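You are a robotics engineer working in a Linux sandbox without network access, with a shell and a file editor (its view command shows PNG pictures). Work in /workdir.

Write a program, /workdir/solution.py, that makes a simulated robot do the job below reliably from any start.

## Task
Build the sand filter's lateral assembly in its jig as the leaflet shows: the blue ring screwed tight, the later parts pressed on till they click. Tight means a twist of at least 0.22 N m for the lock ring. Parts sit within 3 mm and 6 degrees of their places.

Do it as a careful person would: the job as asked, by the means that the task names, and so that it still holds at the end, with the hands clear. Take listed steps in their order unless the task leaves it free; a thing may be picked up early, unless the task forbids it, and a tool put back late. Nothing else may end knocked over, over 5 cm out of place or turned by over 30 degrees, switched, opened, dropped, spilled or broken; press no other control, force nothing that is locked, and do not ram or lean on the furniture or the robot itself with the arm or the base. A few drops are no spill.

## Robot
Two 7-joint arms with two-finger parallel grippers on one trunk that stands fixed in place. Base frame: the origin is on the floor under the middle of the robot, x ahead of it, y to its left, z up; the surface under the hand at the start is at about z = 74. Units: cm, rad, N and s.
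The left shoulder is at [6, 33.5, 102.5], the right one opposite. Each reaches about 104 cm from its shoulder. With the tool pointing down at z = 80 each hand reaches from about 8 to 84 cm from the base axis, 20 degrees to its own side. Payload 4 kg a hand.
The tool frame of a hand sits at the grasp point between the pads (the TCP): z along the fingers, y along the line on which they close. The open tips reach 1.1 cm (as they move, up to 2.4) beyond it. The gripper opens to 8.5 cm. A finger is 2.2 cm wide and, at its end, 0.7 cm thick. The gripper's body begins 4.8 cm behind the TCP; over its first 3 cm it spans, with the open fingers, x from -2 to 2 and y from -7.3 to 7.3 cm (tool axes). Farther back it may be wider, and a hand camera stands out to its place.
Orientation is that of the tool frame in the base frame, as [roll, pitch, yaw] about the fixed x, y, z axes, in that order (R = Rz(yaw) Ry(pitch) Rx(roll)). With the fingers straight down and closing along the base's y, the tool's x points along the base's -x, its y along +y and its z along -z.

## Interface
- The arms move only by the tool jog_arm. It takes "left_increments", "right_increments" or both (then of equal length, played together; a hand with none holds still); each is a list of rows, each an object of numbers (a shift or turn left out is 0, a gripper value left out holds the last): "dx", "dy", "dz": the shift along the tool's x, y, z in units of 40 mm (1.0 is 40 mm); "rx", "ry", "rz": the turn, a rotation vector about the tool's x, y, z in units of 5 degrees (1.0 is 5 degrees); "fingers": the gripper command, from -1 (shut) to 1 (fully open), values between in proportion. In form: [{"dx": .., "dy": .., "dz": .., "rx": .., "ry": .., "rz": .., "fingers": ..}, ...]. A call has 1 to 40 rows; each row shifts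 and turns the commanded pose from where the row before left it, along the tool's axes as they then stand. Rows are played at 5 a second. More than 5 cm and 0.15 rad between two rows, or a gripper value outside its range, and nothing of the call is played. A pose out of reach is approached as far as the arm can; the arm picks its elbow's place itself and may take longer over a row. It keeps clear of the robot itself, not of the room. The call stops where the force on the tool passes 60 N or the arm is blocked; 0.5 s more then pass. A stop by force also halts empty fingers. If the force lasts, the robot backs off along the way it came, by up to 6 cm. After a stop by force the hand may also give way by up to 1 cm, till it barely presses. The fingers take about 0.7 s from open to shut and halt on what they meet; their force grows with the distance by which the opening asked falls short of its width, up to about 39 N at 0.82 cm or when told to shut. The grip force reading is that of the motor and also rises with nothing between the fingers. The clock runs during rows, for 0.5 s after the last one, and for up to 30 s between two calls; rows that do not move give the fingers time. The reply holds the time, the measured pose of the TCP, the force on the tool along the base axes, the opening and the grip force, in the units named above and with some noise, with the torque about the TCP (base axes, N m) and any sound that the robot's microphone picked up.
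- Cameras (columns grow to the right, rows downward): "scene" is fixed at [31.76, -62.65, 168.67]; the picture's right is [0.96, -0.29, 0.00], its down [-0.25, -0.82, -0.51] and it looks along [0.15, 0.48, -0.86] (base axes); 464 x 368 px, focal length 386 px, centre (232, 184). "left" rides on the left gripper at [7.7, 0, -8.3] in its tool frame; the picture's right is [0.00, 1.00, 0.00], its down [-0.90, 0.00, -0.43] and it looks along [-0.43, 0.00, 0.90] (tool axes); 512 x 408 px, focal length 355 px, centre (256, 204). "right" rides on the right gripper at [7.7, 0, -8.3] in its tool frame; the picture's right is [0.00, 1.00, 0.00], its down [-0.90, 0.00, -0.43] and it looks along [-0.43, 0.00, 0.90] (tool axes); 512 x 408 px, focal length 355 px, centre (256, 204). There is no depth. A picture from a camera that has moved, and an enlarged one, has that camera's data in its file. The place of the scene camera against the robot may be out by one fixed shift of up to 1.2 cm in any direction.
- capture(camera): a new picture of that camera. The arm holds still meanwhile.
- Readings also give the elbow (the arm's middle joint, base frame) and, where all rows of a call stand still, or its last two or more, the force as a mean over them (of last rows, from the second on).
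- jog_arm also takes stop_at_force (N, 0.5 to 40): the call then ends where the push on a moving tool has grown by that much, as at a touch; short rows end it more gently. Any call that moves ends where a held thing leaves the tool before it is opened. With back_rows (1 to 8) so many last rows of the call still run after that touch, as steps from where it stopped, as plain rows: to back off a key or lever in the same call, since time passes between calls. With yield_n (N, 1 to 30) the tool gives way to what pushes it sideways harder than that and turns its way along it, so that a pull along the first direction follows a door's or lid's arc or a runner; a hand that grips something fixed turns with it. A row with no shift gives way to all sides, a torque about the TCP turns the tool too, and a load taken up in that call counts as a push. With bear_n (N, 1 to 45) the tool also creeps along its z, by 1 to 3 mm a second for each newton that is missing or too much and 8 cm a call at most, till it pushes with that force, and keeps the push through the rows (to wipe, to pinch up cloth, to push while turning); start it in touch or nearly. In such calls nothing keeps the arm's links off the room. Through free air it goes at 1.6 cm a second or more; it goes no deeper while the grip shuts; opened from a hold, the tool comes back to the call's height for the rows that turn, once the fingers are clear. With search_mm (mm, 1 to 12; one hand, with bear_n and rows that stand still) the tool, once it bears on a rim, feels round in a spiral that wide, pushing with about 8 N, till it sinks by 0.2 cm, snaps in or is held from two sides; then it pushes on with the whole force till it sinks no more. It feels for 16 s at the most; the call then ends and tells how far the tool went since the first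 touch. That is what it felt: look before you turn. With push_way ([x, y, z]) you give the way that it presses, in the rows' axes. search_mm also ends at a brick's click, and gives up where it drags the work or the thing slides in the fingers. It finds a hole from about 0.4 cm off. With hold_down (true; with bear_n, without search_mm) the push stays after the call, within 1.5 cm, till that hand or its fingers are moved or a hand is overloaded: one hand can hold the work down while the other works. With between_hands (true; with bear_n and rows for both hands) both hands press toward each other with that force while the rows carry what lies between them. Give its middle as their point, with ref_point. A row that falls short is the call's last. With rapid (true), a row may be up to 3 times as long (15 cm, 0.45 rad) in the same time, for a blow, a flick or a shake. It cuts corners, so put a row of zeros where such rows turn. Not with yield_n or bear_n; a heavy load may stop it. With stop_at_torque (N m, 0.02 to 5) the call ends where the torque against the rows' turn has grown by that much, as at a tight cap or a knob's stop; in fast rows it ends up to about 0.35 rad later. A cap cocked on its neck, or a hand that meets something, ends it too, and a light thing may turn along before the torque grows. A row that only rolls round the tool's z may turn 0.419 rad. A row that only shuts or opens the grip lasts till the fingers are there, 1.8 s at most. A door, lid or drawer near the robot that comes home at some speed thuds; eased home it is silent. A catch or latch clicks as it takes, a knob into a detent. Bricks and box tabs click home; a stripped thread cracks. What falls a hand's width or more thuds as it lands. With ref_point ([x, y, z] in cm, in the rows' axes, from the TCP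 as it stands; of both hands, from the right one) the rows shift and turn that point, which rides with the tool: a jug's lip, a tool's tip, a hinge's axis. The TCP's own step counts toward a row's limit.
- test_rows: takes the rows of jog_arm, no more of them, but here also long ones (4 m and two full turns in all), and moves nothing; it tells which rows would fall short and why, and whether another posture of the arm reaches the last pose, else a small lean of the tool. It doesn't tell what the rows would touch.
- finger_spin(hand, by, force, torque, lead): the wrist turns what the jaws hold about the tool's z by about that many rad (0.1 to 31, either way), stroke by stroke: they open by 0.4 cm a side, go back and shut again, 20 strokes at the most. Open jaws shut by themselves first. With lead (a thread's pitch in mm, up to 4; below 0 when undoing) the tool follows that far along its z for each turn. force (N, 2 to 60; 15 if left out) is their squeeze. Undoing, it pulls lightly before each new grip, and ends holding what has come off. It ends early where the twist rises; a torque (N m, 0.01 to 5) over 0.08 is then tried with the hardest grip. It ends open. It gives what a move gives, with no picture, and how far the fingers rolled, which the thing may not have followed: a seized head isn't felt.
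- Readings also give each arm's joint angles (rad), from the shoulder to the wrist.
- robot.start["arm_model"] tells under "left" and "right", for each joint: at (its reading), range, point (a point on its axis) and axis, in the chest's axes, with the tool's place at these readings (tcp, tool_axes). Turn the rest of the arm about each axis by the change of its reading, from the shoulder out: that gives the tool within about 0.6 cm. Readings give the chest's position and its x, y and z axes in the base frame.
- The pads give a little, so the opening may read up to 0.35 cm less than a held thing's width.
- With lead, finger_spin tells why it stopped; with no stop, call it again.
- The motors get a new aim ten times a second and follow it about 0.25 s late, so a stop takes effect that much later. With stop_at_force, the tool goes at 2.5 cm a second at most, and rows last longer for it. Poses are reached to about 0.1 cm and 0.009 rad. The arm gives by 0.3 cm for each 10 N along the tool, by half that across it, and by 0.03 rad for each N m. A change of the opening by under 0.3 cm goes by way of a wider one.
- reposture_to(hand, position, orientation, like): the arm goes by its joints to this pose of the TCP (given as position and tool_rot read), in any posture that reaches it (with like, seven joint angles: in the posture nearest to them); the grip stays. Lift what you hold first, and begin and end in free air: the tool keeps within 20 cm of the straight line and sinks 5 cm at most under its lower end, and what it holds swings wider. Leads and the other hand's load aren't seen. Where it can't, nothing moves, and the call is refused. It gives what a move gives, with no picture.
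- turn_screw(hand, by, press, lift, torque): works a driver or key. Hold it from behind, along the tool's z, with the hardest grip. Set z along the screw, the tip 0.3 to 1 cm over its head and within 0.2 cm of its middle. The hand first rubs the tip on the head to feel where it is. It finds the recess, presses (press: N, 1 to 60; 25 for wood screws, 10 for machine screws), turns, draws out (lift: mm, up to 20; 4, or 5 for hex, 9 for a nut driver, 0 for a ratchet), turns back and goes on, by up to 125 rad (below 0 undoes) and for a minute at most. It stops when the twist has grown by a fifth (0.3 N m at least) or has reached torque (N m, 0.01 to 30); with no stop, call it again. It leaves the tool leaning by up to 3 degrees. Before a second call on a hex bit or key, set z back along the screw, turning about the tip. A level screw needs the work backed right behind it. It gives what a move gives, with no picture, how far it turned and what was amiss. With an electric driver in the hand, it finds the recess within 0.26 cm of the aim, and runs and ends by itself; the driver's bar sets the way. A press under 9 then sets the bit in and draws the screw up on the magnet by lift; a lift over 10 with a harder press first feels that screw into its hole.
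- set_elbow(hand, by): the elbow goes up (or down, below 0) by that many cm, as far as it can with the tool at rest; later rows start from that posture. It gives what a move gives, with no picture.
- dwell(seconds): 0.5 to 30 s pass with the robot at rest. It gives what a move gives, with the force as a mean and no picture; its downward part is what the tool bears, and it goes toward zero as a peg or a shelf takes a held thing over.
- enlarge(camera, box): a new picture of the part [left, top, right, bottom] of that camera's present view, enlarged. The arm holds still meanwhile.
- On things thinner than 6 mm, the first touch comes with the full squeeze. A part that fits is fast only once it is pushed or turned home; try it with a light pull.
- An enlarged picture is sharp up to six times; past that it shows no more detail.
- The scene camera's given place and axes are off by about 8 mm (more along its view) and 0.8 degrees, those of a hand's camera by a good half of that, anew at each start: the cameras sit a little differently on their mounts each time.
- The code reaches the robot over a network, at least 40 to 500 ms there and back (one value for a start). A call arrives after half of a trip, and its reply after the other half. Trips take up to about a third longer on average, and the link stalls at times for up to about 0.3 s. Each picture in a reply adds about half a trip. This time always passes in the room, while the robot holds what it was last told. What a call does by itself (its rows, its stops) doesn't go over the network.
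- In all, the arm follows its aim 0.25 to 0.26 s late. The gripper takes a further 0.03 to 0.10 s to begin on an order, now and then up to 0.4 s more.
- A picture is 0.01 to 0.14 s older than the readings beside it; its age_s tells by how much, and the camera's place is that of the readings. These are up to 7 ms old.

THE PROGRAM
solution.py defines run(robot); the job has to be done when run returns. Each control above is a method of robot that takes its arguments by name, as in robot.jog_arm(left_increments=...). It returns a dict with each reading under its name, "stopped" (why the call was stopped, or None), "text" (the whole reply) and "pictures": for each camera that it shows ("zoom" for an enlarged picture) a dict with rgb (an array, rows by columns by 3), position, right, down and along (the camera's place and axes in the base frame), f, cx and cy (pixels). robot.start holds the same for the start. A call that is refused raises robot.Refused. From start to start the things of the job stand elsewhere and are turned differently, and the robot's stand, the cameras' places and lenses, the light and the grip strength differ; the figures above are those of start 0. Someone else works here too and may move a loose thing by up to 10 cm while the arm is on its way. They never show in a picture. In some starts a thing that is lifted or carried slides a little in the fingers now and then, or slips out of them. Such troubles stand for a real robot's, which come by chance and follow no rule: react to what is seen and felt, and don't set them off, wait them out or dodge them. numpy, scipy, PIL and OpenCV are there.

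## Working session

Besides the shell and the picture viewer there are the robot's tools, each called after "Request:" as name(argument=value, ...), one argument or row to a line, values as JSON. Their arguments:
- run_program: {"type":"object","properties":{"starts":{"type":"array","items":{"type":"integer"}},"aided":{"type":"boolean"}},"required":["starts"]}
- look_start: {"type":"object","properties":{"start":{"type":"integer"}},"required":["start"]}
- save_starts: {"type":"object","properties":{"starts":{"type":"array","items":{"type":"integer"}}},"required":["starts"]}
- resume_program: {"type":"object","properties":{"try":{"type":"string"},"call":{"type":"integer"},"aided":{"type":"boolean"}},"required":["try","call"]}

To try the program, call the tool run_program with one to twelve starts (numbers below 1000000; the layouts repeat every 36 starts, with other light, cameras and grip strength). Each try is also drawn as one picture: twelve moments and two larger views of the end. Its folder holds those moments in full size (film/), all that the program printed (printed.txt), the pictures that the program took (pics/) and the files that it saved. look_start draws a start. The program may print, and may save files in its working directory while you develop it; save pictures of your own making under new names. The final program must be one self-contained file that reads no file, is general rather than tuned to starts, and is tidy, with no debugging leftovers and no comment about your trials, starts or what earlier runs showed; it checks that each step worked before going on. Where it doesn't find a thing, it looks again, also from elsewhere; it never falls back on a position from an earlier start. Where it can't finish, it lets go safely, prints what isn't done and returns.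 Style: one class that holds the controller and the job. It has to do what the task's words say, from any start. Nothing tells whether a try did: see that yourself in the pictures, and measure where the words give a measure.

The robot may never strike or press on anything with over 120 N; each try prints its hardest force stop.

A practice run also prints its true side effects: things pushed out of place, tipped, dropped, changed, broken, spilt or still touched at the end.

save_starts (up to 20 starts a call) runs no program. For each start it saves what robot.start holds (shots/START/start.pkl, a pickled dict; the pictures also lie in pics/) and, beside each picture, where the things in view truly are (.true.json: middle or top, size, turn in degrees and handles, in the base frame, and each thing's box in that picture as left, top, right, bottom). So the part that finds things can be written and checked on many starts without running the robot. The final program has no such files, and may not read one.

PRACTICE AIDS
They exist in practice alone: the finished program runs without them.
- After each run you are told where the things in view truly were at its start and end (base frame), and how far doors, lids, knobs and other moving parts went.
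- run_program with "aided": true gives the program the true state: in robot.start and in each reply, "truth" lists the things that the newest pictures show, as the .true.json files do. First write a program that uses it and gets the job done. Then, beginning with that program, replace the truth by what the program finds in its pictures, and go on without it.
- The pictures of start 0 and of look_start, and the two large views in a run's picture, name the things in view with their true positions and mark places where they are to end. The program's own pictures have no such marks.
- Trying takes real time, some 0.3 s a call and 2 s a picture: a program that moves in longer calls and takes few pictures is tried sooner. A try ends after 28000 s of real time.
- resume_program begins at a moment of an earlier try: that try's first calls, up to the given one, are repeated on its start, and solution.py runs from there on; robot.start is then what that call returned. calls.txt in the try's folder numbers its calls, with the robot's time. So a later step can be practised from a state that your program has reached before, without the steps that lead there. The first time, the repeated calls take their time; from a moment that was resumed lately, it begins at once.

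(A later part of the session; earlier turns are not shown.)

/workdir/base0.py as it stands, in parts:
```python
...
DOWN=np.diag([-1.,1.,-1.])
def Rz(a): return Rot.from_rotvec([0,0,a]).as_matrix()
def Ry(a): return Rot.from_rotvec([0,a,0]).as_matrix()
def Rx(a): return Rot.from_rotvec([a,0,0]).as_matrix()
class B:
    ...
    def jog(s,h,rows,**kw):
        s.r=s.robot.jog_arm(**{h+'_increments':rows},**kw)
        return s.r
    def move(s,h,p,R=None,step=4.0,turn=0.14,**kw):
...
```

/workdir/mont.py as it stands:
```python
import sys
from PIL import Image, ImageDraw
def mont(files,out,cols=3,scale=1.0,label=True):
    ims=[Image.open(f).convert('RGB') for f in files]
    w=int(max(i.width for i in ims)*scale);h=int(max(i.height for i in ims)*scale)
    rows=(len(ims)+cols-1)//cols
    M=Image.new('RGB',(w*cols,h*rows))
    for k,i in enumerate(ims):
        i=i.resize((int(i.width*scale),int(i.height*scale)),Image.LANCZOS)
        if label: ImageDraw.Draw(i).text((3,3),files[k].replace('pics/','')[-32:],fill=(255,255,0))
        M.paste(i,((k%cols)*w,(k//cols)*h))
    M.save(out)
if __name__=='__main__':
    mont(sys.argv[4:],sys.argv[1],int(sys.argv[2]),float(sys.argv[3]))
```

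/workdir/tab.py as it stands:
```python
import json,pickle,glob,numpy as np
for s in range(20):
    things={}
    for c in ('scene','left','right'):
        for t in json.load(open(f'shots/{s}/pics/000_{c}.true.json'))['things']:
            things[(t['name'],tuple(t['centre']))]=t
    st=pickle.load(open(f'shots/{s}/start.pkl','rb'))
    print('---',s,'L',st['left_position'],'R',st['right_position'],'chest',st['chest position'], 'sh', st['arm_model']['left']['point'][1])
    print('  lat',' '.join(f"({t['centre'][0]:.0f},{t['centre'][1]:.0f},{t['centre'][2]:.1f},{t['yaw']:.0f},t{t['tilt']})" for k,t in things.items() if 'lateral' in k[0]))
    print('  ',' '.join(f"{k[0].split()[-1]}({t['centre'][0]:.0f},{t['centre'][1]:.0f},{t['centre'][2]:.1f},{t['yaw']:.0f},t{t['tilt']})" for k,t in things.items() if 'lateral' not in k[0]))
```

View /workdir/v/a.png

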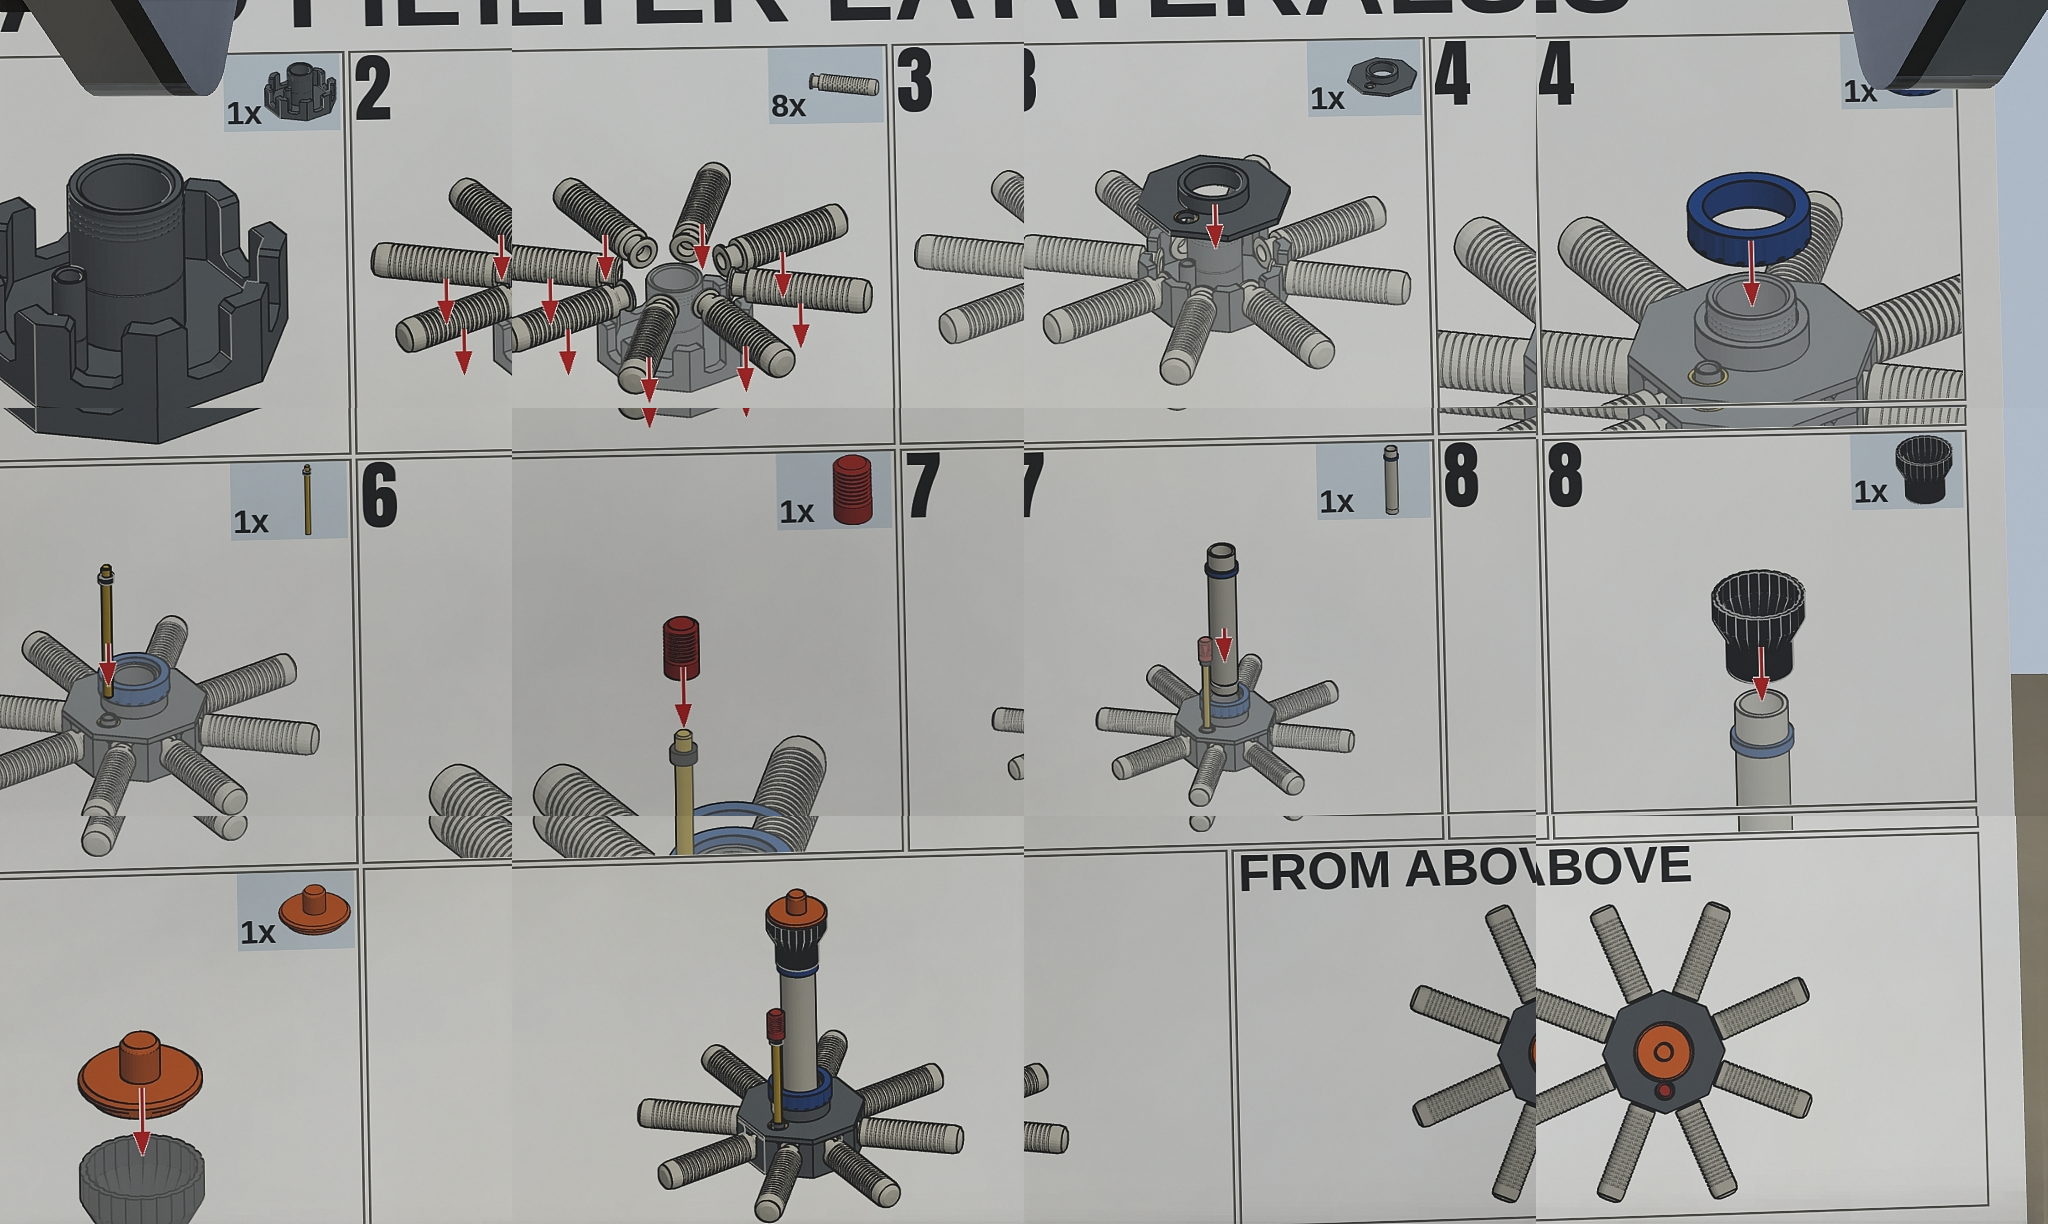

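```bash
cd /workdir
cat base0.py > solution.py; cat >> solution.py <<'EOF'
import pickle,time
def proj(pic,P):
    d=np.array(P)-np.array(pic['position'])
    z=d@np.array(pic['along'])
    return np.array([pic['cx']+pic['f']*(d@np.array(pic['right']))/z,pic['cy']+pic['f']*(d@np.array(pic['down']))/z])
def run(robot):
    b=B(robot)
    out=[]
    b.move('right',[36,-42,112],DOWN)
    H=np.array([49.5,-5.5,81.8])
    def shot(R,d,off=(0,0)):
        b.move('left',H+R@np.array([off[0],off[1],-d]),R)
        r=robot.capture(camera='left'); p=r['pictures']['left']
        u,v=proj(p,H-[0,0,1.5]); w=int(355*8/(d+10)); 
        u=int(np.clip(u,w,512-w)); v=int(np.clip(v,w*.8,408-w*.8))
        z=robot.enlarge(camera='left',box=[u-w,v-int(w*.8),u+w,v+int(w*.8)])
        out.append(dict(full=p,zoom=z['pictures']['zoom'],pos=r['left_position'],rot=r['left_tool_rot'],q=r['left_joint angles']))
        print(r['left_joint angles'])
    for k in range(6):
        shot(Rz(k*np.pi/3)@DOWN,9 if k%2==0 else 20,(0,0) if k%2==0 else (-4,0))
    shot(Rz(np.pi)@DOWN@Ry(0.44),12,(-4,0))
    shot(Rz(np.pi/2)@DOWN@Ry(-0.4),10)
    shot(Rz(0)@DOWN@Ry(-0.6),10)
    shot(Rz(0)@DOWN@Ry(0.44),9,(-3,0))
    shot(Rz(0)@DOWN@Rx(0.4),10)
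    pickle.dump(out,open('views.pkl','wb'))
    import os; print(os.getcwd())
EOF
```

```text
(no output)
```

Request:
run_program(
  starts=[0],
)

```text
start 0: the program crashed; ended at 6 s after 4 calls; force stops 0; side effects: none; picture: runs/005_start0/film.png
truly, at the start (base frame, cm): slotted lateral middle [36.8, 36.1, 75.2], turned 98.0 degrees; slotted lateral middle [30.4, -5.5, 75.2], turned -83.0 degrees; slotted lateral middle [34.9, 11.4, 75.2], turned 176.0 degrees; slotted lateral middle [49.7, 34.8, 75.2], turned -164.0 degrees; slotted lateral middle [36.3, -31.0, 76.1], turned -90.0 degrees; slotted lateral middle [36.3, -20.7, 75.2], turned 171.0 degrees; slotted lateral middle [69.0, -16.0, 75.2], turned -115.0 degrees; slotted lateral middle [38.8, -44.3, 75.2], turned -109.0 degrees; hub cover middle [64.3, 20.6, 74.9], turned -49.0 degrees; lock ring middle [68.2, -3.4, 74.8], turned -27.0 degrees; standpipe middle [50.5, -25.9, 84.4], turned 6.0 degrees; air bleed tube middle [63.8, -28.4, 82.0], turned -58.0 degrees; bleed screen middle [46.4, -42.2, 75.3], turned 30.0 degrees; diffuser cup middle [56.3, -44.2, 76.5], turned 174.0 degrees; sand shield middle [69.3, 40.1, 75.4], turned -133.0 degrees; filter hub middle [49.5, -5.5, 78.5], turned -90.0 degrees
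truly, at the end (base frame, cm): slotted lateral middle [36.8, 36.1, 75.2], turned 98.0 degrees; slotted lateral middle [34.9, 11.4, 75.2], turned 176.0 degrees; slotted lateral middle [36.3, -31.0, 76.1], turned -90.0 degrees; slotted lateral middle [36.3, -20.7, 75.2], turned 171.0 degrees; slotted lateral middle [69.0, -16.0, 75.2], turned -115.0 degrees; slotted lateral middle [38.8, -44.3, 75.2], turned -109.0 degrees; hub cover middle [64.3, 20.6, 74.9], turned -49.0 degrees; lock ring middle [68.2, -3.4, 74.8], turned -27.0 degrees; standpipe middle [50.5, -25.9, 84.4], turned 6.0 degrees; air bleed tube middle [63.8, -28.4, 82.0], turned -58.0 degrees; bleed screen middle [46.4, -42.2, 75.3], turned 30.0 degrees; diffuser cup middle [56.3, -44.2, 76.5], turned 174.0 degrees; sand shield middle [69.3, 40.1, 75.4], turned -133.0 degrees; filter hub middle [49.5, -5.5, 78.5], turned -90.0 degrees; lateral board middle [43.5, -31.0, 74.6], turned -90.0 degrees; lateral board middle [43.5, 20.0, 74.6], turned -90.0 degrees
right move [ 36 -42 112] err [-0.13  0.    0.33] [-0.    -0.     0.002] None t 3.6 []
left move [49.5 -5.5 90.8] err [-0.2  -0.06  0.08] [0.004 0.002 0.002] None t 5.6 []
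Traceback (most recent call last):
  File "solution.py", line 52, in run
    shot(Rz(k*np.pi/3)@DOWN,9 if k%2==0 else 20,(0,0) if k%2==0 else (-4,0))
    ~~~~^^^^^^^^^^^^^^^^^^^^^^^^^^^^^^^^^^^^^^^^^^^^^^^^^^^^^^^^^^^^^^^^^^^^
  File "solution.py", line 49, in shot
    out.append(dict(full=p,zoom=z['pictures']['zoom'],pos=r['left_position'],rot=r['left_tool_rot'],q=r['left_joint angles']))
                                                          ~^^^^^^^^^^^^^^^^^
KeyError: 'left_position'
```

```bash
cd /workdir; ls runs/005_start0; python3 mont.py v/a.png 4 0.8 runs/005_start0/pics/*_zoom.png
```

```text
calls.txt
film
film.png
pics
printed.txt
solution.py
```

View /workdir/v/a.png

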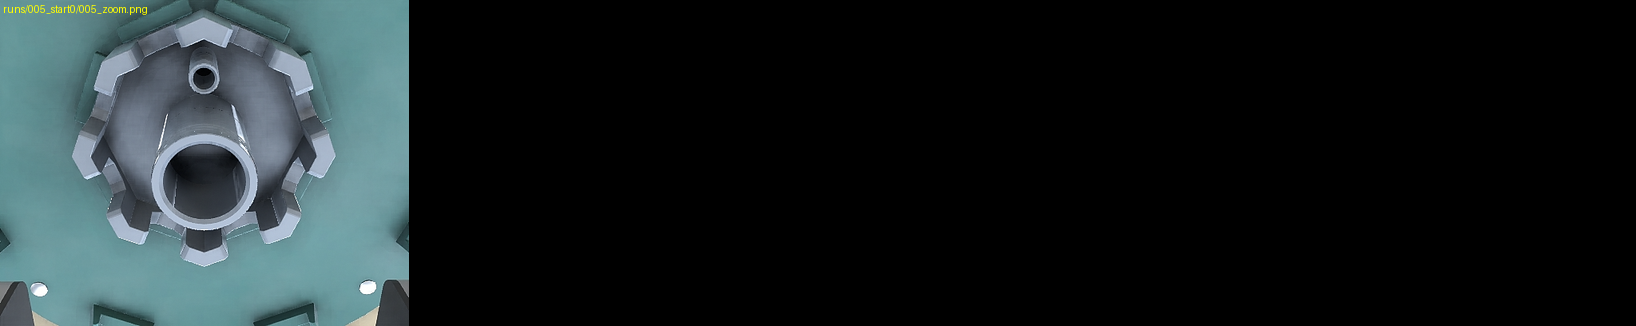

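```bash
cd /workdir && cat base0.py > solution.py; cat >> solution.py <<'EOF'
import pickle,time
def proj(pic,P):
    d=np.array(P)-np.array(pic['position'])
    z=d@np.array(pic['along'])
    return np.array([pic['cx']+pic['f']*(d@np.array(pic['right']))/z,pic['cy']+pic['f']*(d@np.array(pic['down']))/z]),z
def run(robot):
    b=B(robot)
    out=[]
    b.move('right',[36,-42,112],DOWN)
    def shot(h,name,H,R,d,off=(0,0),size=8,full=True):
        H=np.array(H,float)
        b.move(h,H+R@np.array([off[0],off[1],-d]),R)
        r=robot.capture(camera=h); p=r['pictures'][h]
        (u,v),z=proj(p,H-[0,0,1.]); w=min(int(p['f']*size/z),250)
        u=int(np.clip(u,w,512-w)); v=int(np.clip(v,w*.8,408-w*.8))
        z=robot.enlarge(camera=h,box=[u-w,v-int(w*.8),u+w,v+int(w*.8)])
        out.append(dict(h=h,name=name,full=p,zoom=z['pictures']['zoom'],pos=b.r[h+'_position'],rot=b.r[h+'_tool_rot'],q=b.r[h+'_joint angles']))
    H=[49.5,-5.5,81.8]
    for k in range(5):
        shot('left','hub',H,Rz(k*np.pi/3)@DOWN,9 if k%2==0 else 20,(0,0) if k%2==0 else (-4,0))
    shot('left','hub',H,Rz(np.pi)@DOWN@Ry(0.44),12,(-4,0))
    shot('left','hub',H,Rz(np.pi/2)@DOWN@Ry(-0.4),10)
    shot('left','hub',H,Rz(-0.4)@DOWN@Ry(-0.6),10)
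    shot('left','hub',H,Rz(0)@DOWN@Ry(0.44),9,(-3,0))
    shot('left','hub',H,Rz(0)@DOWN@Rx(0.4),10)
    b.move('left',[55,10,100],DOWN)
    for name,H,s in (('ring',[68.2,-3.4,75.6],4),('cover',[64.3,20.6,75.8],7),('shield',[69.3,40.1,76.8],4),('lat',[49.7,34.8,76.2],7)):
        shot('left',name,H,DOWN@Ry(0.7),12,(-2,0),s)
        shot('left',name,H,Rz(-0.3)@DOWN@Ry(-0.1),12,(-2,0),s)
    b.move('left',[45,35,105],DOWN)
    pickle.dump(out,open('views.pkl','wb'))
    import os; print(os.getcwd())
EOF
sed -i 's/^        print(h,.move.*$/        if s.r["stopped"] or np.linalg.norm(p1-p)>0.4: print(h,"move",np.round(p,2),"err",np.round(p1-p,2),s.r["stopped"])/' base0.py solution.py
```

```text
(no output)
```

Request:
run_program(
  starts=[0],
)

```text
start 0: the program ran to its end; ended at 51 s after 57 calls; force stops 0; side effects: none; picture: runs/006_start0/film.png
truly, at the start (base frame, cm): slotted lateral middle [36.8, 36.1, 75.2], turned 98.0 degrees; slotted lateral middle [30.4, -5.5, 75.2], turned -83.0 degrees; slotted lateral middle [34.9, 11.4, 75.2], turned 176.0 degrees; slotted lateral middle [49.7, 34.8, 75.2], turned -164.0 degrees; slotted lateral middle [36.3, -31.0, 76.1], turned -90.0 degrees; slotted lateral middle [36.3, -20.7, 75.2], turned 171.0 degrees; slotted lateral middle [69.0, -16.0, 75.2], turned -115.0 degrees; slotted lateral middle [38.8, -44.3, 75.2], turned -109.0 degrees; hub cover middle [64.3, 20.6, 74.9], turned -49.0 degrees; lock ring middle [68.2, -3.4, 74.8], turned -27.0 degrees; standpipe middle [50.5, -25.9, 84.4], turned 6.0 degrees; air bleed tube middle [63.8, -28.4, 82.0], turned -58.0 degrees; bleed screen middle [46.4, -42.2, 75.3], turned 30.0 degrees; diffuser cup middle [56.3, -44.2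, 76.5], turned 174.0 degrees; sand shield middle [69.3, 40.1, 75.4], turned -133.0 degrees; filter hub middle [49.5, -5.5, 78.5], turned -90.0 degrees
truly, at the end (base frame, cm): slotted lateral middle [36.8, 36.1, 75.2], turned 98.0 degrees; slotted lateral middle [49.7, 34.8, 75.2], turned -164.0 degrees; slotted lateral middle [36.3, -31.0, 76.1], turned -90.0 degrees; slotted lateral middle [36.3, -20.7, 75.2], turned 171.0 degrees; slotted lateral middle [69.0, -16.0, 75.2], turned -115.0 degrees; slotted lateral middle [38.8, -44.3, 75.2], turned -109.0 degrees; hub cover middle [64.3, 20.6, 74.9], turned -49.0 degrees; lock ring middle [68.2, -3.4, 74.8], turned -27.0 degrees; standpipe middle [50.5, -25.9, 84.4], turned 6.0 degrees; air bleed tube middle [63.8, -28.4, 82.0], turned -58.0 degrees; bleed screen middle [46.4, -42.2, 75.3], turned 30.0 degrees; diffuser cup middle [56.3, -44.2, 76.5], turned 174.0 degrees; sand shield middle [69.3, 40.1, 75.4], turned -133.0 degrees; sample tube middle [45.5, 50.0, 77.8], turned -90.0 degrees; stirrer middle [54.5, 53.5, 79.2], turned -90.0 degrees; lateral board middle [43.5, 20.0, 74.6], turned -90.0 degrees
left move [56.05 -5.5  88.66] err [-0.69  0.25  0.22] None
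left move [77.46 -3.4  83.49] err [-14.56   8.82  10.6 ] None
left move [73.56 20.6  83.69] err [ -3.95 -20.78   3.44] None
left move [78.56 40.1  84.69] err [ -8.41 -12.13   2.11] None
left move [58.96 34.8  84.09] err [1.46 0.69 0.67] None
/workdir/runs/006_start0
```

```bash
cd /workdir; ls runs/006_start0; python3 mont.py v/a.png 5 0.75 runs/006_start0/pics/*_zoom.png
```

```text
calls.txt
film
film.png
pics
printed.txt
solution.py
views.pkl
```

View /workdir/v/a.png

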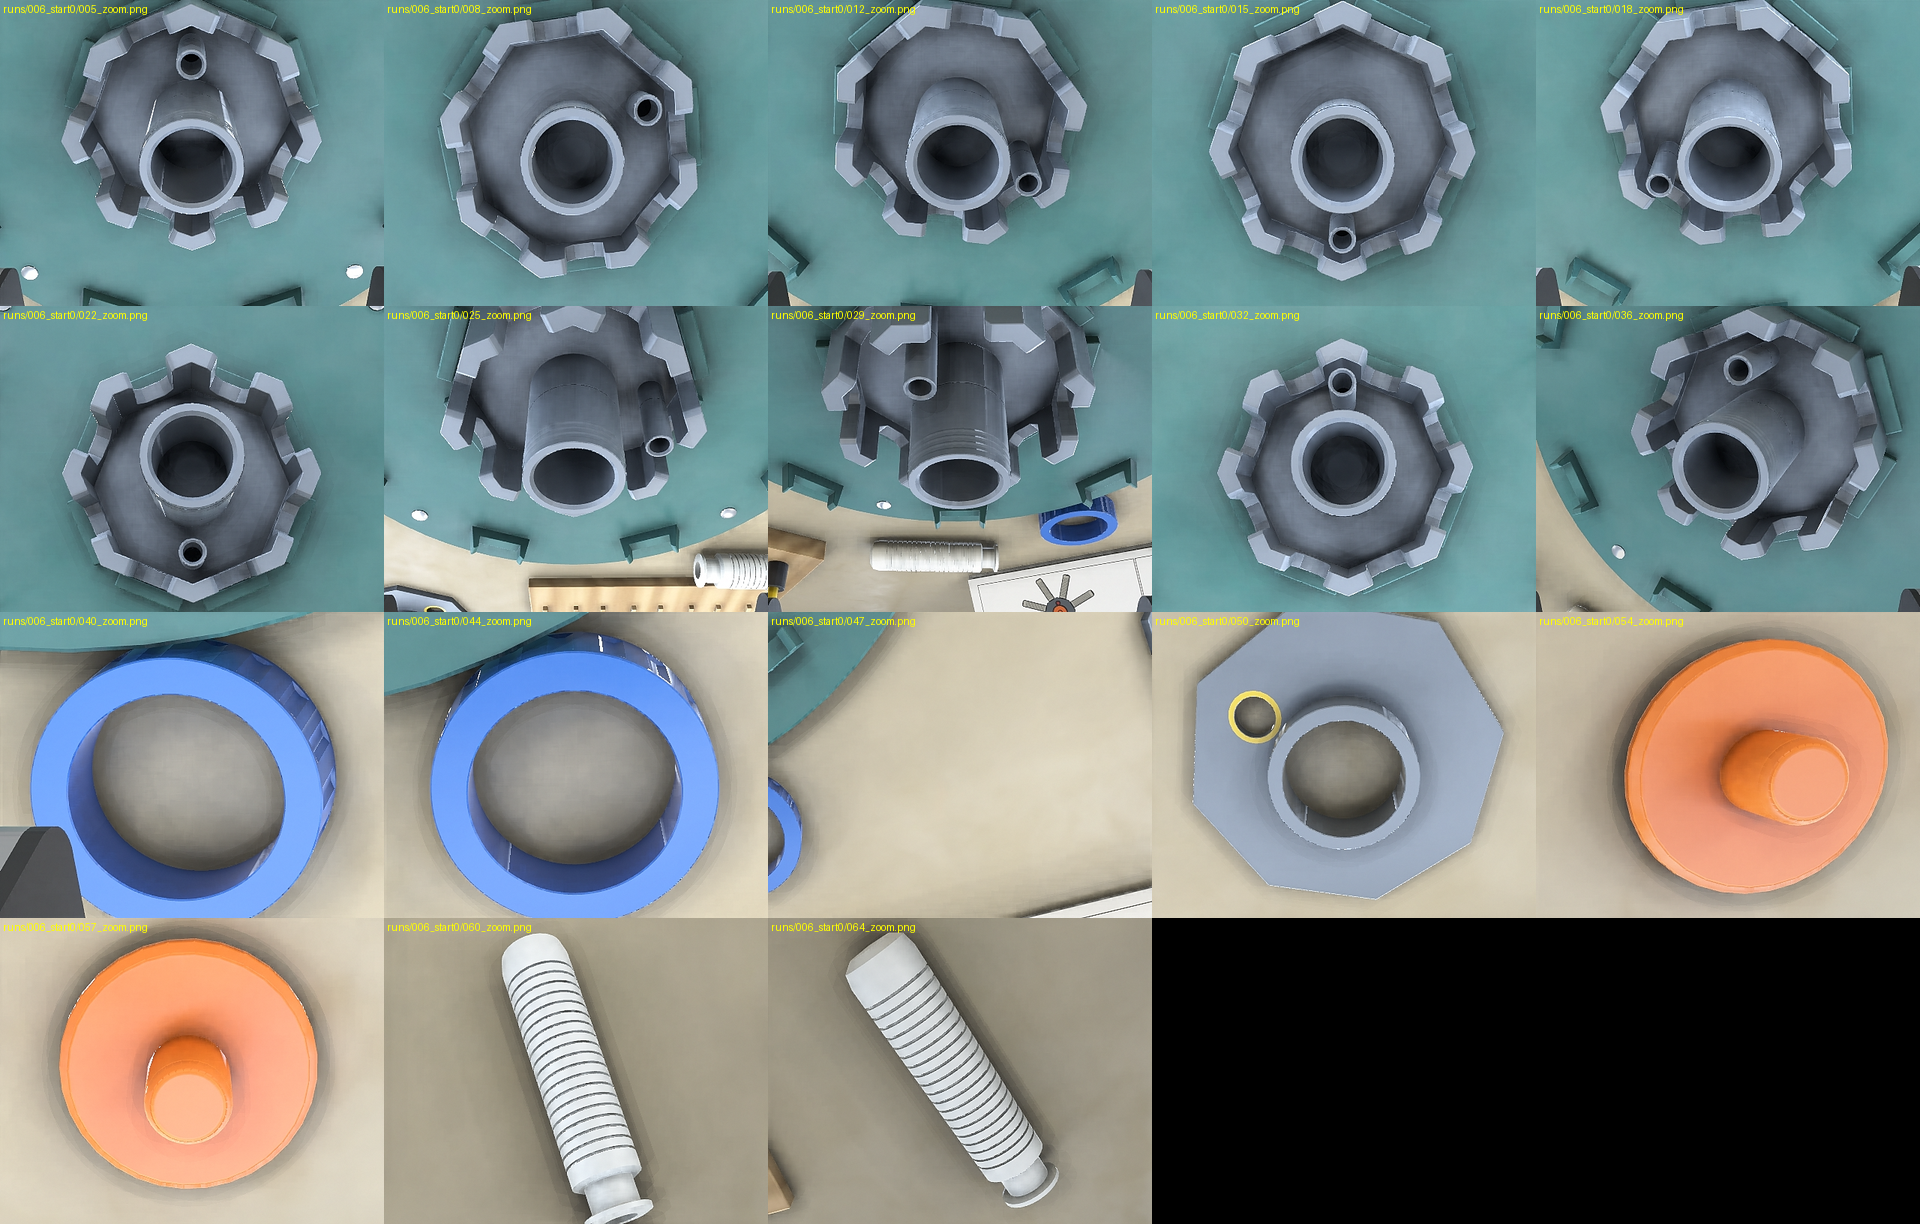

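```bash
cd /workdir && cat > geo.py <<'EOF'
import numpy as np, cv2, pickle
from scipy.spatial.transform import Rotation as Rot
from scipy.optimize import least_squares
from scipy.ndimage import map_coordinates, gaussian_filter
class Cam:
    def __init__(s,p,cal=np.zeros(6)):
        s.p=p; s.rgb=np.asarray(p['rgb']); 
        R=np.array([p['right'],p['down'],p['along']]).T
        u,_,vt=np.linalg.svd(R); s.R0=u@vt; s.t0=np.array(p['position'],float)
        s.f=p['f']; s.c=np.array([p['cx'],p['cy']]); s.set(cal)
    def set(s,cal):
        s.R=s.R0@Rot.from_rotvec(cal[3:6]).as_matrix(); s.t=s.t0+s.R0@cal[:3]; return s
    def proj(s,P):
        d=(np.asarray(P,float)-s.t)@s.R
        return s.c+s.f*d[...,:2]/d[...,2:]-0.5   # array index coords
    def ray(s,uv):
        uv=np.asarray(uv,float)+0.5
        d=np.concatenate([(uv-s.c)/s.f,np.ones(uv.shape[:-1]+(1,))],-1)
        return d@s.R.T
    def onz(s,uv,z):
        d=s.ray(uv); return s.t+d*((z-s.t[2])/d[...,2])[...,None]
    def plane(s,o,a,b,ra,rb,ppc=60):
        A,Bb=np.meshgrid(np.arange(ra[0]*ppc,ra[1]*ppc)/ppc,np.arange(rb[0]*ppc,rb[1]*ppc)/ppc)
        P=np.array(o)+A[...,None]*np.array(a)+Bb[...,None]*np.array(b)
        uv=s.proj(P).astype(np.float32)
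        im=cv2.remap(s.rgb,uv[...,0],uv[...,1],cv2.INTER_CUBIC)
        return im
def grid(im,ra,rb,ppc,step=0.5):
    im=im.copy(); ov=im.copy()
    for x in np.arange(np.ceil(ra[0]/step)*step,ra[1],step):
        X=int(round((x-ra[0])*ppc)); cv2.line(ov,(X,0),(X,im.shape[0]),(255,0,0) if abs(x-round(x))<1e-6 else (255,255,0),1)
        if abs(x-round(x))<1e-6: cv2.putText(im,f'{x:.0f}',(X+2,12),0,0.4,(255,255,0))
    for y in np.arange(np.ceil(rb[0]/step)*step,rb[1],step):
        Y=int(round((y-rb[0])*ppc)); cv2.line(ov,(0,Y),(im.shape[1],Y),(255,0,0) if abs(y-round(y))<1e-6 else (255,255,0),1)
        if abs(y-round(y))<1e-6: cv2.putText(im,f'{y:.0f}',(2,Y-2),0,0.4,(255,255,0))
    return cv2.addWeighted(im,0.7,ov,0.3,0)
def save(f,im): cv2.imwrite(f,im[...,::-1])
EOF
cat > cal1.py <<'EOF'
from geo import *
V=[v for v in pickle.load(open('runs/006_start0/views.pkl','rb')) if v['name']=='hub']
cams=[Cam(v['zoom']) for v in V]
G=[gaussian_filter(c.rgb.astype(float).mean(2),0.8) for c in cams]
# initial: hand-read rim centres in montage (scale .75)
rim=[(191,165),(573-384,162),(958-768,162),(1342-1152,159),(1729-1536,161),(192,454-306),(573-384,477-306),(958-768,479-306),(1343-1152,461-306),(1716-1536,466-306)]
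sp=[(191,63),(647-384,109),(1027-768,182),(1342-1152,239),(1659-1536,184),(192,553-306),(660-384,446-306),(919-768,386-306),(1342-1152,383-306),(1738-1536,370-306)]
rim=np.array(rim)/.75; sp=np.array(sp)/.75
def res(x):
    return np.concatenate([np.r_[c.set(x[:6]).proj(x[6:9])-rim[i],c.proj(x[9:12])-sp[i]] for i,c in enumerate(cams)])
s=least_squares(res,np.r_[np.zeros(6),49.5,-5.5,81.8,46,-5.5,80]); print(s.x.round(4),np.abs(s.fun).max())
x=np.r_[s.x,2.1,1.7,0.6,0.42]
a=np.linspace(0,2*np.pi,72,endpoint=False); U=np.c_[np.cos(a),np.sin(a),0*a]
def circ(x): return [(x[6:9],x[12],-1),(x[6:9],x[13],1),(x[9:12],x[14],-1),(x[9:12],x[15],1)]
for it,w in enumerate((6,5,4,3,2,2)):
    obs=[]
    for i,c in enumerate(cams):
        c.set(x[:6])
        for k,(o,r,sg) in enumerate(circ(x)):
            p=c.proj(o+r*U); T=c.proj(o+r*U+0.01*np.c_[-U[:,1],U[:,0],0*a])-p
            n=np.c_[T[:,1],-T[:,0]]; n/=np.linalg.norm(n,axis=1)[:,None]; n*=np.sign(((c.proj(o+1.1*r*U)-p)*n).sum(1))[:,None]
            ts=np.arange(-w,w+.01,.1)
            q=p[:,None]+ts[None,:,None]*n[:,None]
            pr=map_coordinates(G[i],[q[...,1],q[...,0]],order=3)
            g=sg*np.gradient(pr,axis=1)*10; j=g.argmax(1); ok=(g.max(1)>5)&(j>0)&(j<len(ts)-1)
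            obs.append((i,k,ok,q[np.arange(72),j],n))
    def res(x):
        C=circ(x)
        for c in cams:c.set(x[:6])
        return np.concatenate([((cams[i].proj(C[k][0]+C[k][1]*U)-q)*n).sum(1)[ok] for i,k,ok,q,n in obs])
    s=least_squares(res,x,loss='soft_l1',f_scale=0.3); x=s.x
    print(x.round(4),np.median(abs(s.fun)),len(s.fun))
k=0
for i in range(len(cams)):
    n=sum(o[2].sum() for o in obs if o[0]==i); print(i,np.median(abs(s.fun[k:k+n])).round(2),end='; ');k+=n
np.save('cal0_left.npy',x)
EOF
python3 cal1.py
```

```text
[-1.55000e-01  1.44000e-02 -3.86400e-01  2.60000e-03  1.07000e-02
 -6.30000e-03  4.95608e+01 -5.52560e+00  8.17011e+01  4.58439e+01
 -5.55500e+00  7.97930e+01] 5.209810409351832
[-1.41600e-01 -3.99000e-02 -1.24000e-01  4.90000e-03  8.80000e-03
 -5.00000e-04  4.95751e+01 -5.52610e+00  8.17098e+01  4.58806e+01
 -5.54480e+00  7.97597e+01  2.09620e+00  1.63730e+00  6.15500e-01
  4.31600e-01] 0.3865353029087734 2827
[-1.42800e-01 -4.28000e-02 -1.23100e-01  4.80000e-03  8.80000e-03
 -5.00000e-04  4.95752e+01 -5.52590e+00  8.17211e+01  4.58805e+01
 -5.54520e+00  7.97589e+01  2.09620e+00  1.63710e+00  6.16800e-01
  4.33000e-01] 0.3788216837775431 2868
[-1.41600e-01 -4.22000e-02 -1.22200e-01  4.80000e-03  8.70000e-03
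 -4.00000e-04  4.95752e+01 -5.52580e+00  8.17215e+01  4.58806e+01
 -5.54510e+00  7.97595e+01  2.09570e+00  1.63720e+00  6.16400e-01
  4.32900e-01] 0.40012155546072736 2868
[-1.41600e-01 -4.16000e-02 -1.18600e-01  4.90000e-03  8.80000e-03
 -5.00000e-04  4.95751e+01 -5.52600e+00  8.17176e+01  4.58812e+01
 -5.54570e+00  7.97588e+01  2.09560e+00  1.63700e+00  6.16000e-01
  4.32600e-01] 0.3920572772670651 2842
[-1.42700e-01 -3.82000e-02 -1.08200e-01  5.10000e-03  8.90000e-03
 -7.00000e-04  4.95747e+01 -5.52640e+00  8.17057e+01  4.58826e+01
 -5.54680e+00  7.97580e+01  2.09590e+00  1.63730e+00  6.15300e-01
  4.32200e-01] 0.36685859898964535 2778
[-1.41600e-01 -3.56000e-02 -1.02200e-01  5.30000e-03  8.80000e-03
 -6.00000e-04  4.95748e+01 -5.52660e+00  8.16987e+01  4.58836e+01
 -5.54670e+00  7.97579e+01  2.09630e+00  1.63710e+00  6.15100e-01
  4.32100e-01] 0.3535156308862816 2763
0 0.32; 1 0.21; 2 0.51; 3 0.19; 4 0.51; 5 0.28; 6 0.63; 7 0.31; 8 0.3; 9 0.61; 
```

```bash
cd /workdir && cat > m1.py <<'EOF'
from geo import *
V=[v for v in pickle.load(open('runs/006_start0/views.pkl','rb')) if v['name']=='hub']
x=np.load('cal0_left.npy'); H=x[6:9].copy()
cams=[Cam(v['zoom'],x[:6]) for v in V]
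# find z of post tops by consistency between opposite views
for z in np.arange(78.6,80.4,0.1):
    ims=[c.plane([H[0],H[1],z],[1,0,0],[0,1,0],(-6.2,6.2),(-6.2,6.2),20).mean(2) for c in [cams[i] for i in (1,3,5,8)]]
    g=[np.hypot(*np.gradient(gaussian_filter(i,1))) for i in ims]
    print(round(z,1),int(np.prod(g,0).__pow__(.5).mean()*100),end=' | ')
print()
z=79.2
ims=[grid(cams[i].plane([H[0],H[1],z],[1,0,0],[0,1,0],(-6.5,1),(-3,6.5),80),(-6.5,1),(-3,6.5),80) for i in (3,8)]
# side view: outer face of slot at 202.5deg, from view 7
a=np.radians(157.5); e=np.array([np.cos(a),np.sin(a),0]); t=np.array([-e[1],e[0],0])
im=cams[7].plane(np.r_[H[:2],75]+5.5*e,t,[0,0,-1],(-3.75,3.75),(-7,2.5),80)
im=grid(Cam(V[7]['full'],x[:6]).plane(np.r_[H[:2],75]+5.5*e,t,[0,0,-1],(-3.75,3.75),(-7,2.5),80),(-3.75,3.75),(-7,2.5),80)
save('v/a.png',np.hstack(ims+[im]))
EOF
python3 m1.py
```

```text
78.6 3220 | 78.7 3430 | 78.8 3511 | 78.9 3432 | 79.0 3236 | 79.1 2969 | 79.2 2719 | 79.3 2513 | 79.4 2374 | 79.5 2285 | 79.6 2233 | 79.7 2186 | 79.8 2124 | 79.9 2046 | 80.0 1941 | 80.1 1850 | 80.2 1787 | 80.3 1750 | 80.4 1729 | 
```

View /workdir/v/a.png

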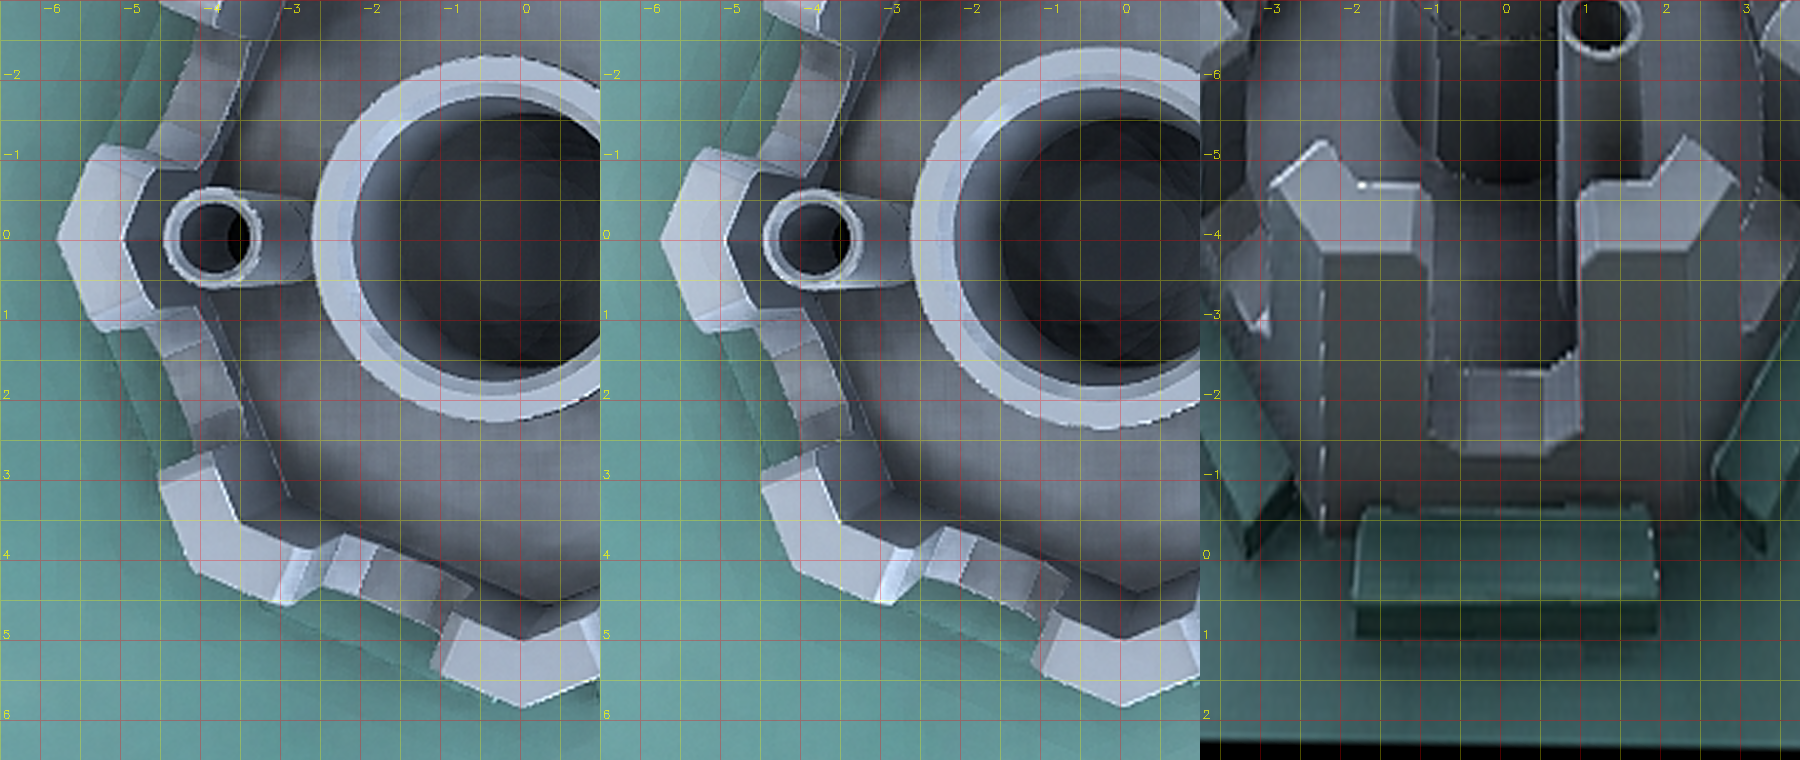

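```bash
cd /workdir && cat base0.py > solution.py; cat >> solution.py <<'EOF'
import pickle,time
def proj(pic,P):
    d=np.array(P)-np.array(pic['position'])
    z=d@np.array(pic['along'])
    return np.array([pic['cx']+pic['f']*(d@np.array(pic['right']))/z,pic['cy']+pic['f']*(d@np.array(pic['down']))/z]),z
def run(robot):
    b=B(robot)
    out=[]
    def st(h,t): print('   ',b.r['clock'],np.round(np.array(b.r[h+'_position'])-t,2),b.r[h+'_tool_rot'])
    t=np.array([45,35,105.])
    b.move('left',t,DOWN); st('left',t)
    for i in range(3): b.jog('left',[{}]); st('left',t)
    b.move('left',t,DOWN); st('left',t)
    b.jog('left',[{}]); st('left',t)
    b.move('left',t,DOWN); st('left',t)
    r=robot.test_rows(left_increments=[dict(dx=-5),dict(dx=-5),dict(rz=20)]); print(r)
    def shot(h,name,H,R,d,off=(0,0),size=8,dz=1):
        H=np.array(H,float)
        b.move(h,H+R@np.array([off[0],off[1],-d]),R,step=3)
        b.jog(h,[{},{}])
        r=robot.capture(camera=h); p=r['pictures'][h]
        (u,v),z=proj(p,H-[0,0,dz]); w=min(int(p['f']*size/z),250)
        u=int(np.clip(u,w,512-w)); v=int(np.clip(v,w*.8,408-w*.8))
        z=robot.enlarge(camera=h,box=[u-w,v-int(w*.8),u+w,v+int(w*.8)])
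        out.append(dict(h=h,name=name,full=p,zoom=z['pictures']['zoom'],pos=b.r[h+'_position'],rot=b.r[h+'_tool_rot'],q=b.r[h+'_joint angles']))
    shot('left','cover',[64.3,20.6,75.8],DOWN@Ry(-0.65),12,(0,0),7)
    shot('left','shield',[69.3,40.1,76.8],DOWN@Ry(-0.75),12,(0,0),4)
    shot('left','lat',[49.7,34.8,75.2],Rz(0.28-np.pi/2)@DOWN@Ry(0.44),10,(-3,0),7,0)
    b.move('left',[45,35,105],DOWN)
    H=[49.5,-5.5,81.8]
    b.move('right',[49,-5,106],DOWN)
    for k in range(3):
        shot('right','hub',H,Rz(-k*np.pi/2)@DOWN,22 if k<2 else 9,(-3,0))
    shot('right','hub',H,Rz(-np.pi/2)@DOWN@Ry(0.4),20,(-3,0))
    shot('right','hub',H,Rz(0)@DOWN@Ry(-0.4),12)
    b.move('right',[45,-10,106],DOWN)
    b.move('right',[40,-42,106],DOWN)
    shot('right','screen',[46.4,-42.2,76.6],DOWN@Ry(-0.6),10,(0,0),3)
    shot('right','cup',[56.3,-44.2,79],DOWN@Ry(-0.75),12,(0,0),5,2.5)
    shot('right','cup',[56.3,-44.2,79],DOWN@Ry(0.2),10,(0,0),5,2.5)
    b.move('right',[50,-44,100],DOWN)
    shot('right','tube',[63.8,-28.4,85],Rz(0.85)@DOWN@Ry(-0.75),12,(0,0),10,3)
    shot('right','tubetop',[63.8,-28.4,87.5],Rz(0.85)@DOWN@Ry(-0.75),9,(0,0),2.5,0)
    b.move('right',[50,-44,100],DOWN)
    shot('right','pipe',[50.5,-25.9,91],Rz(0.85)@DOWN@Ry(-0.75),17,(0,0),14,6)
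    b.move('right',[45,-44,105],DOWN)
    for f in (0.5,0,-0.5,-1):
        b.jog('right',[dict(fingers=f)]); print(f,b.r['right_gripper_width'],b.r['right_grasp_force'],b.r['clock'])
        out.append(dict(h='right',name='fingers',w=b.r['right_gripper_width'],full=robot.capture(camera='right')['pictures']['right'],pos=b.r['right_position'],rot=b.r['right_tool_rot']))
    pickle.dump(out,open('views.pkl','wb'))
EOF
```

```text
(no output)
```

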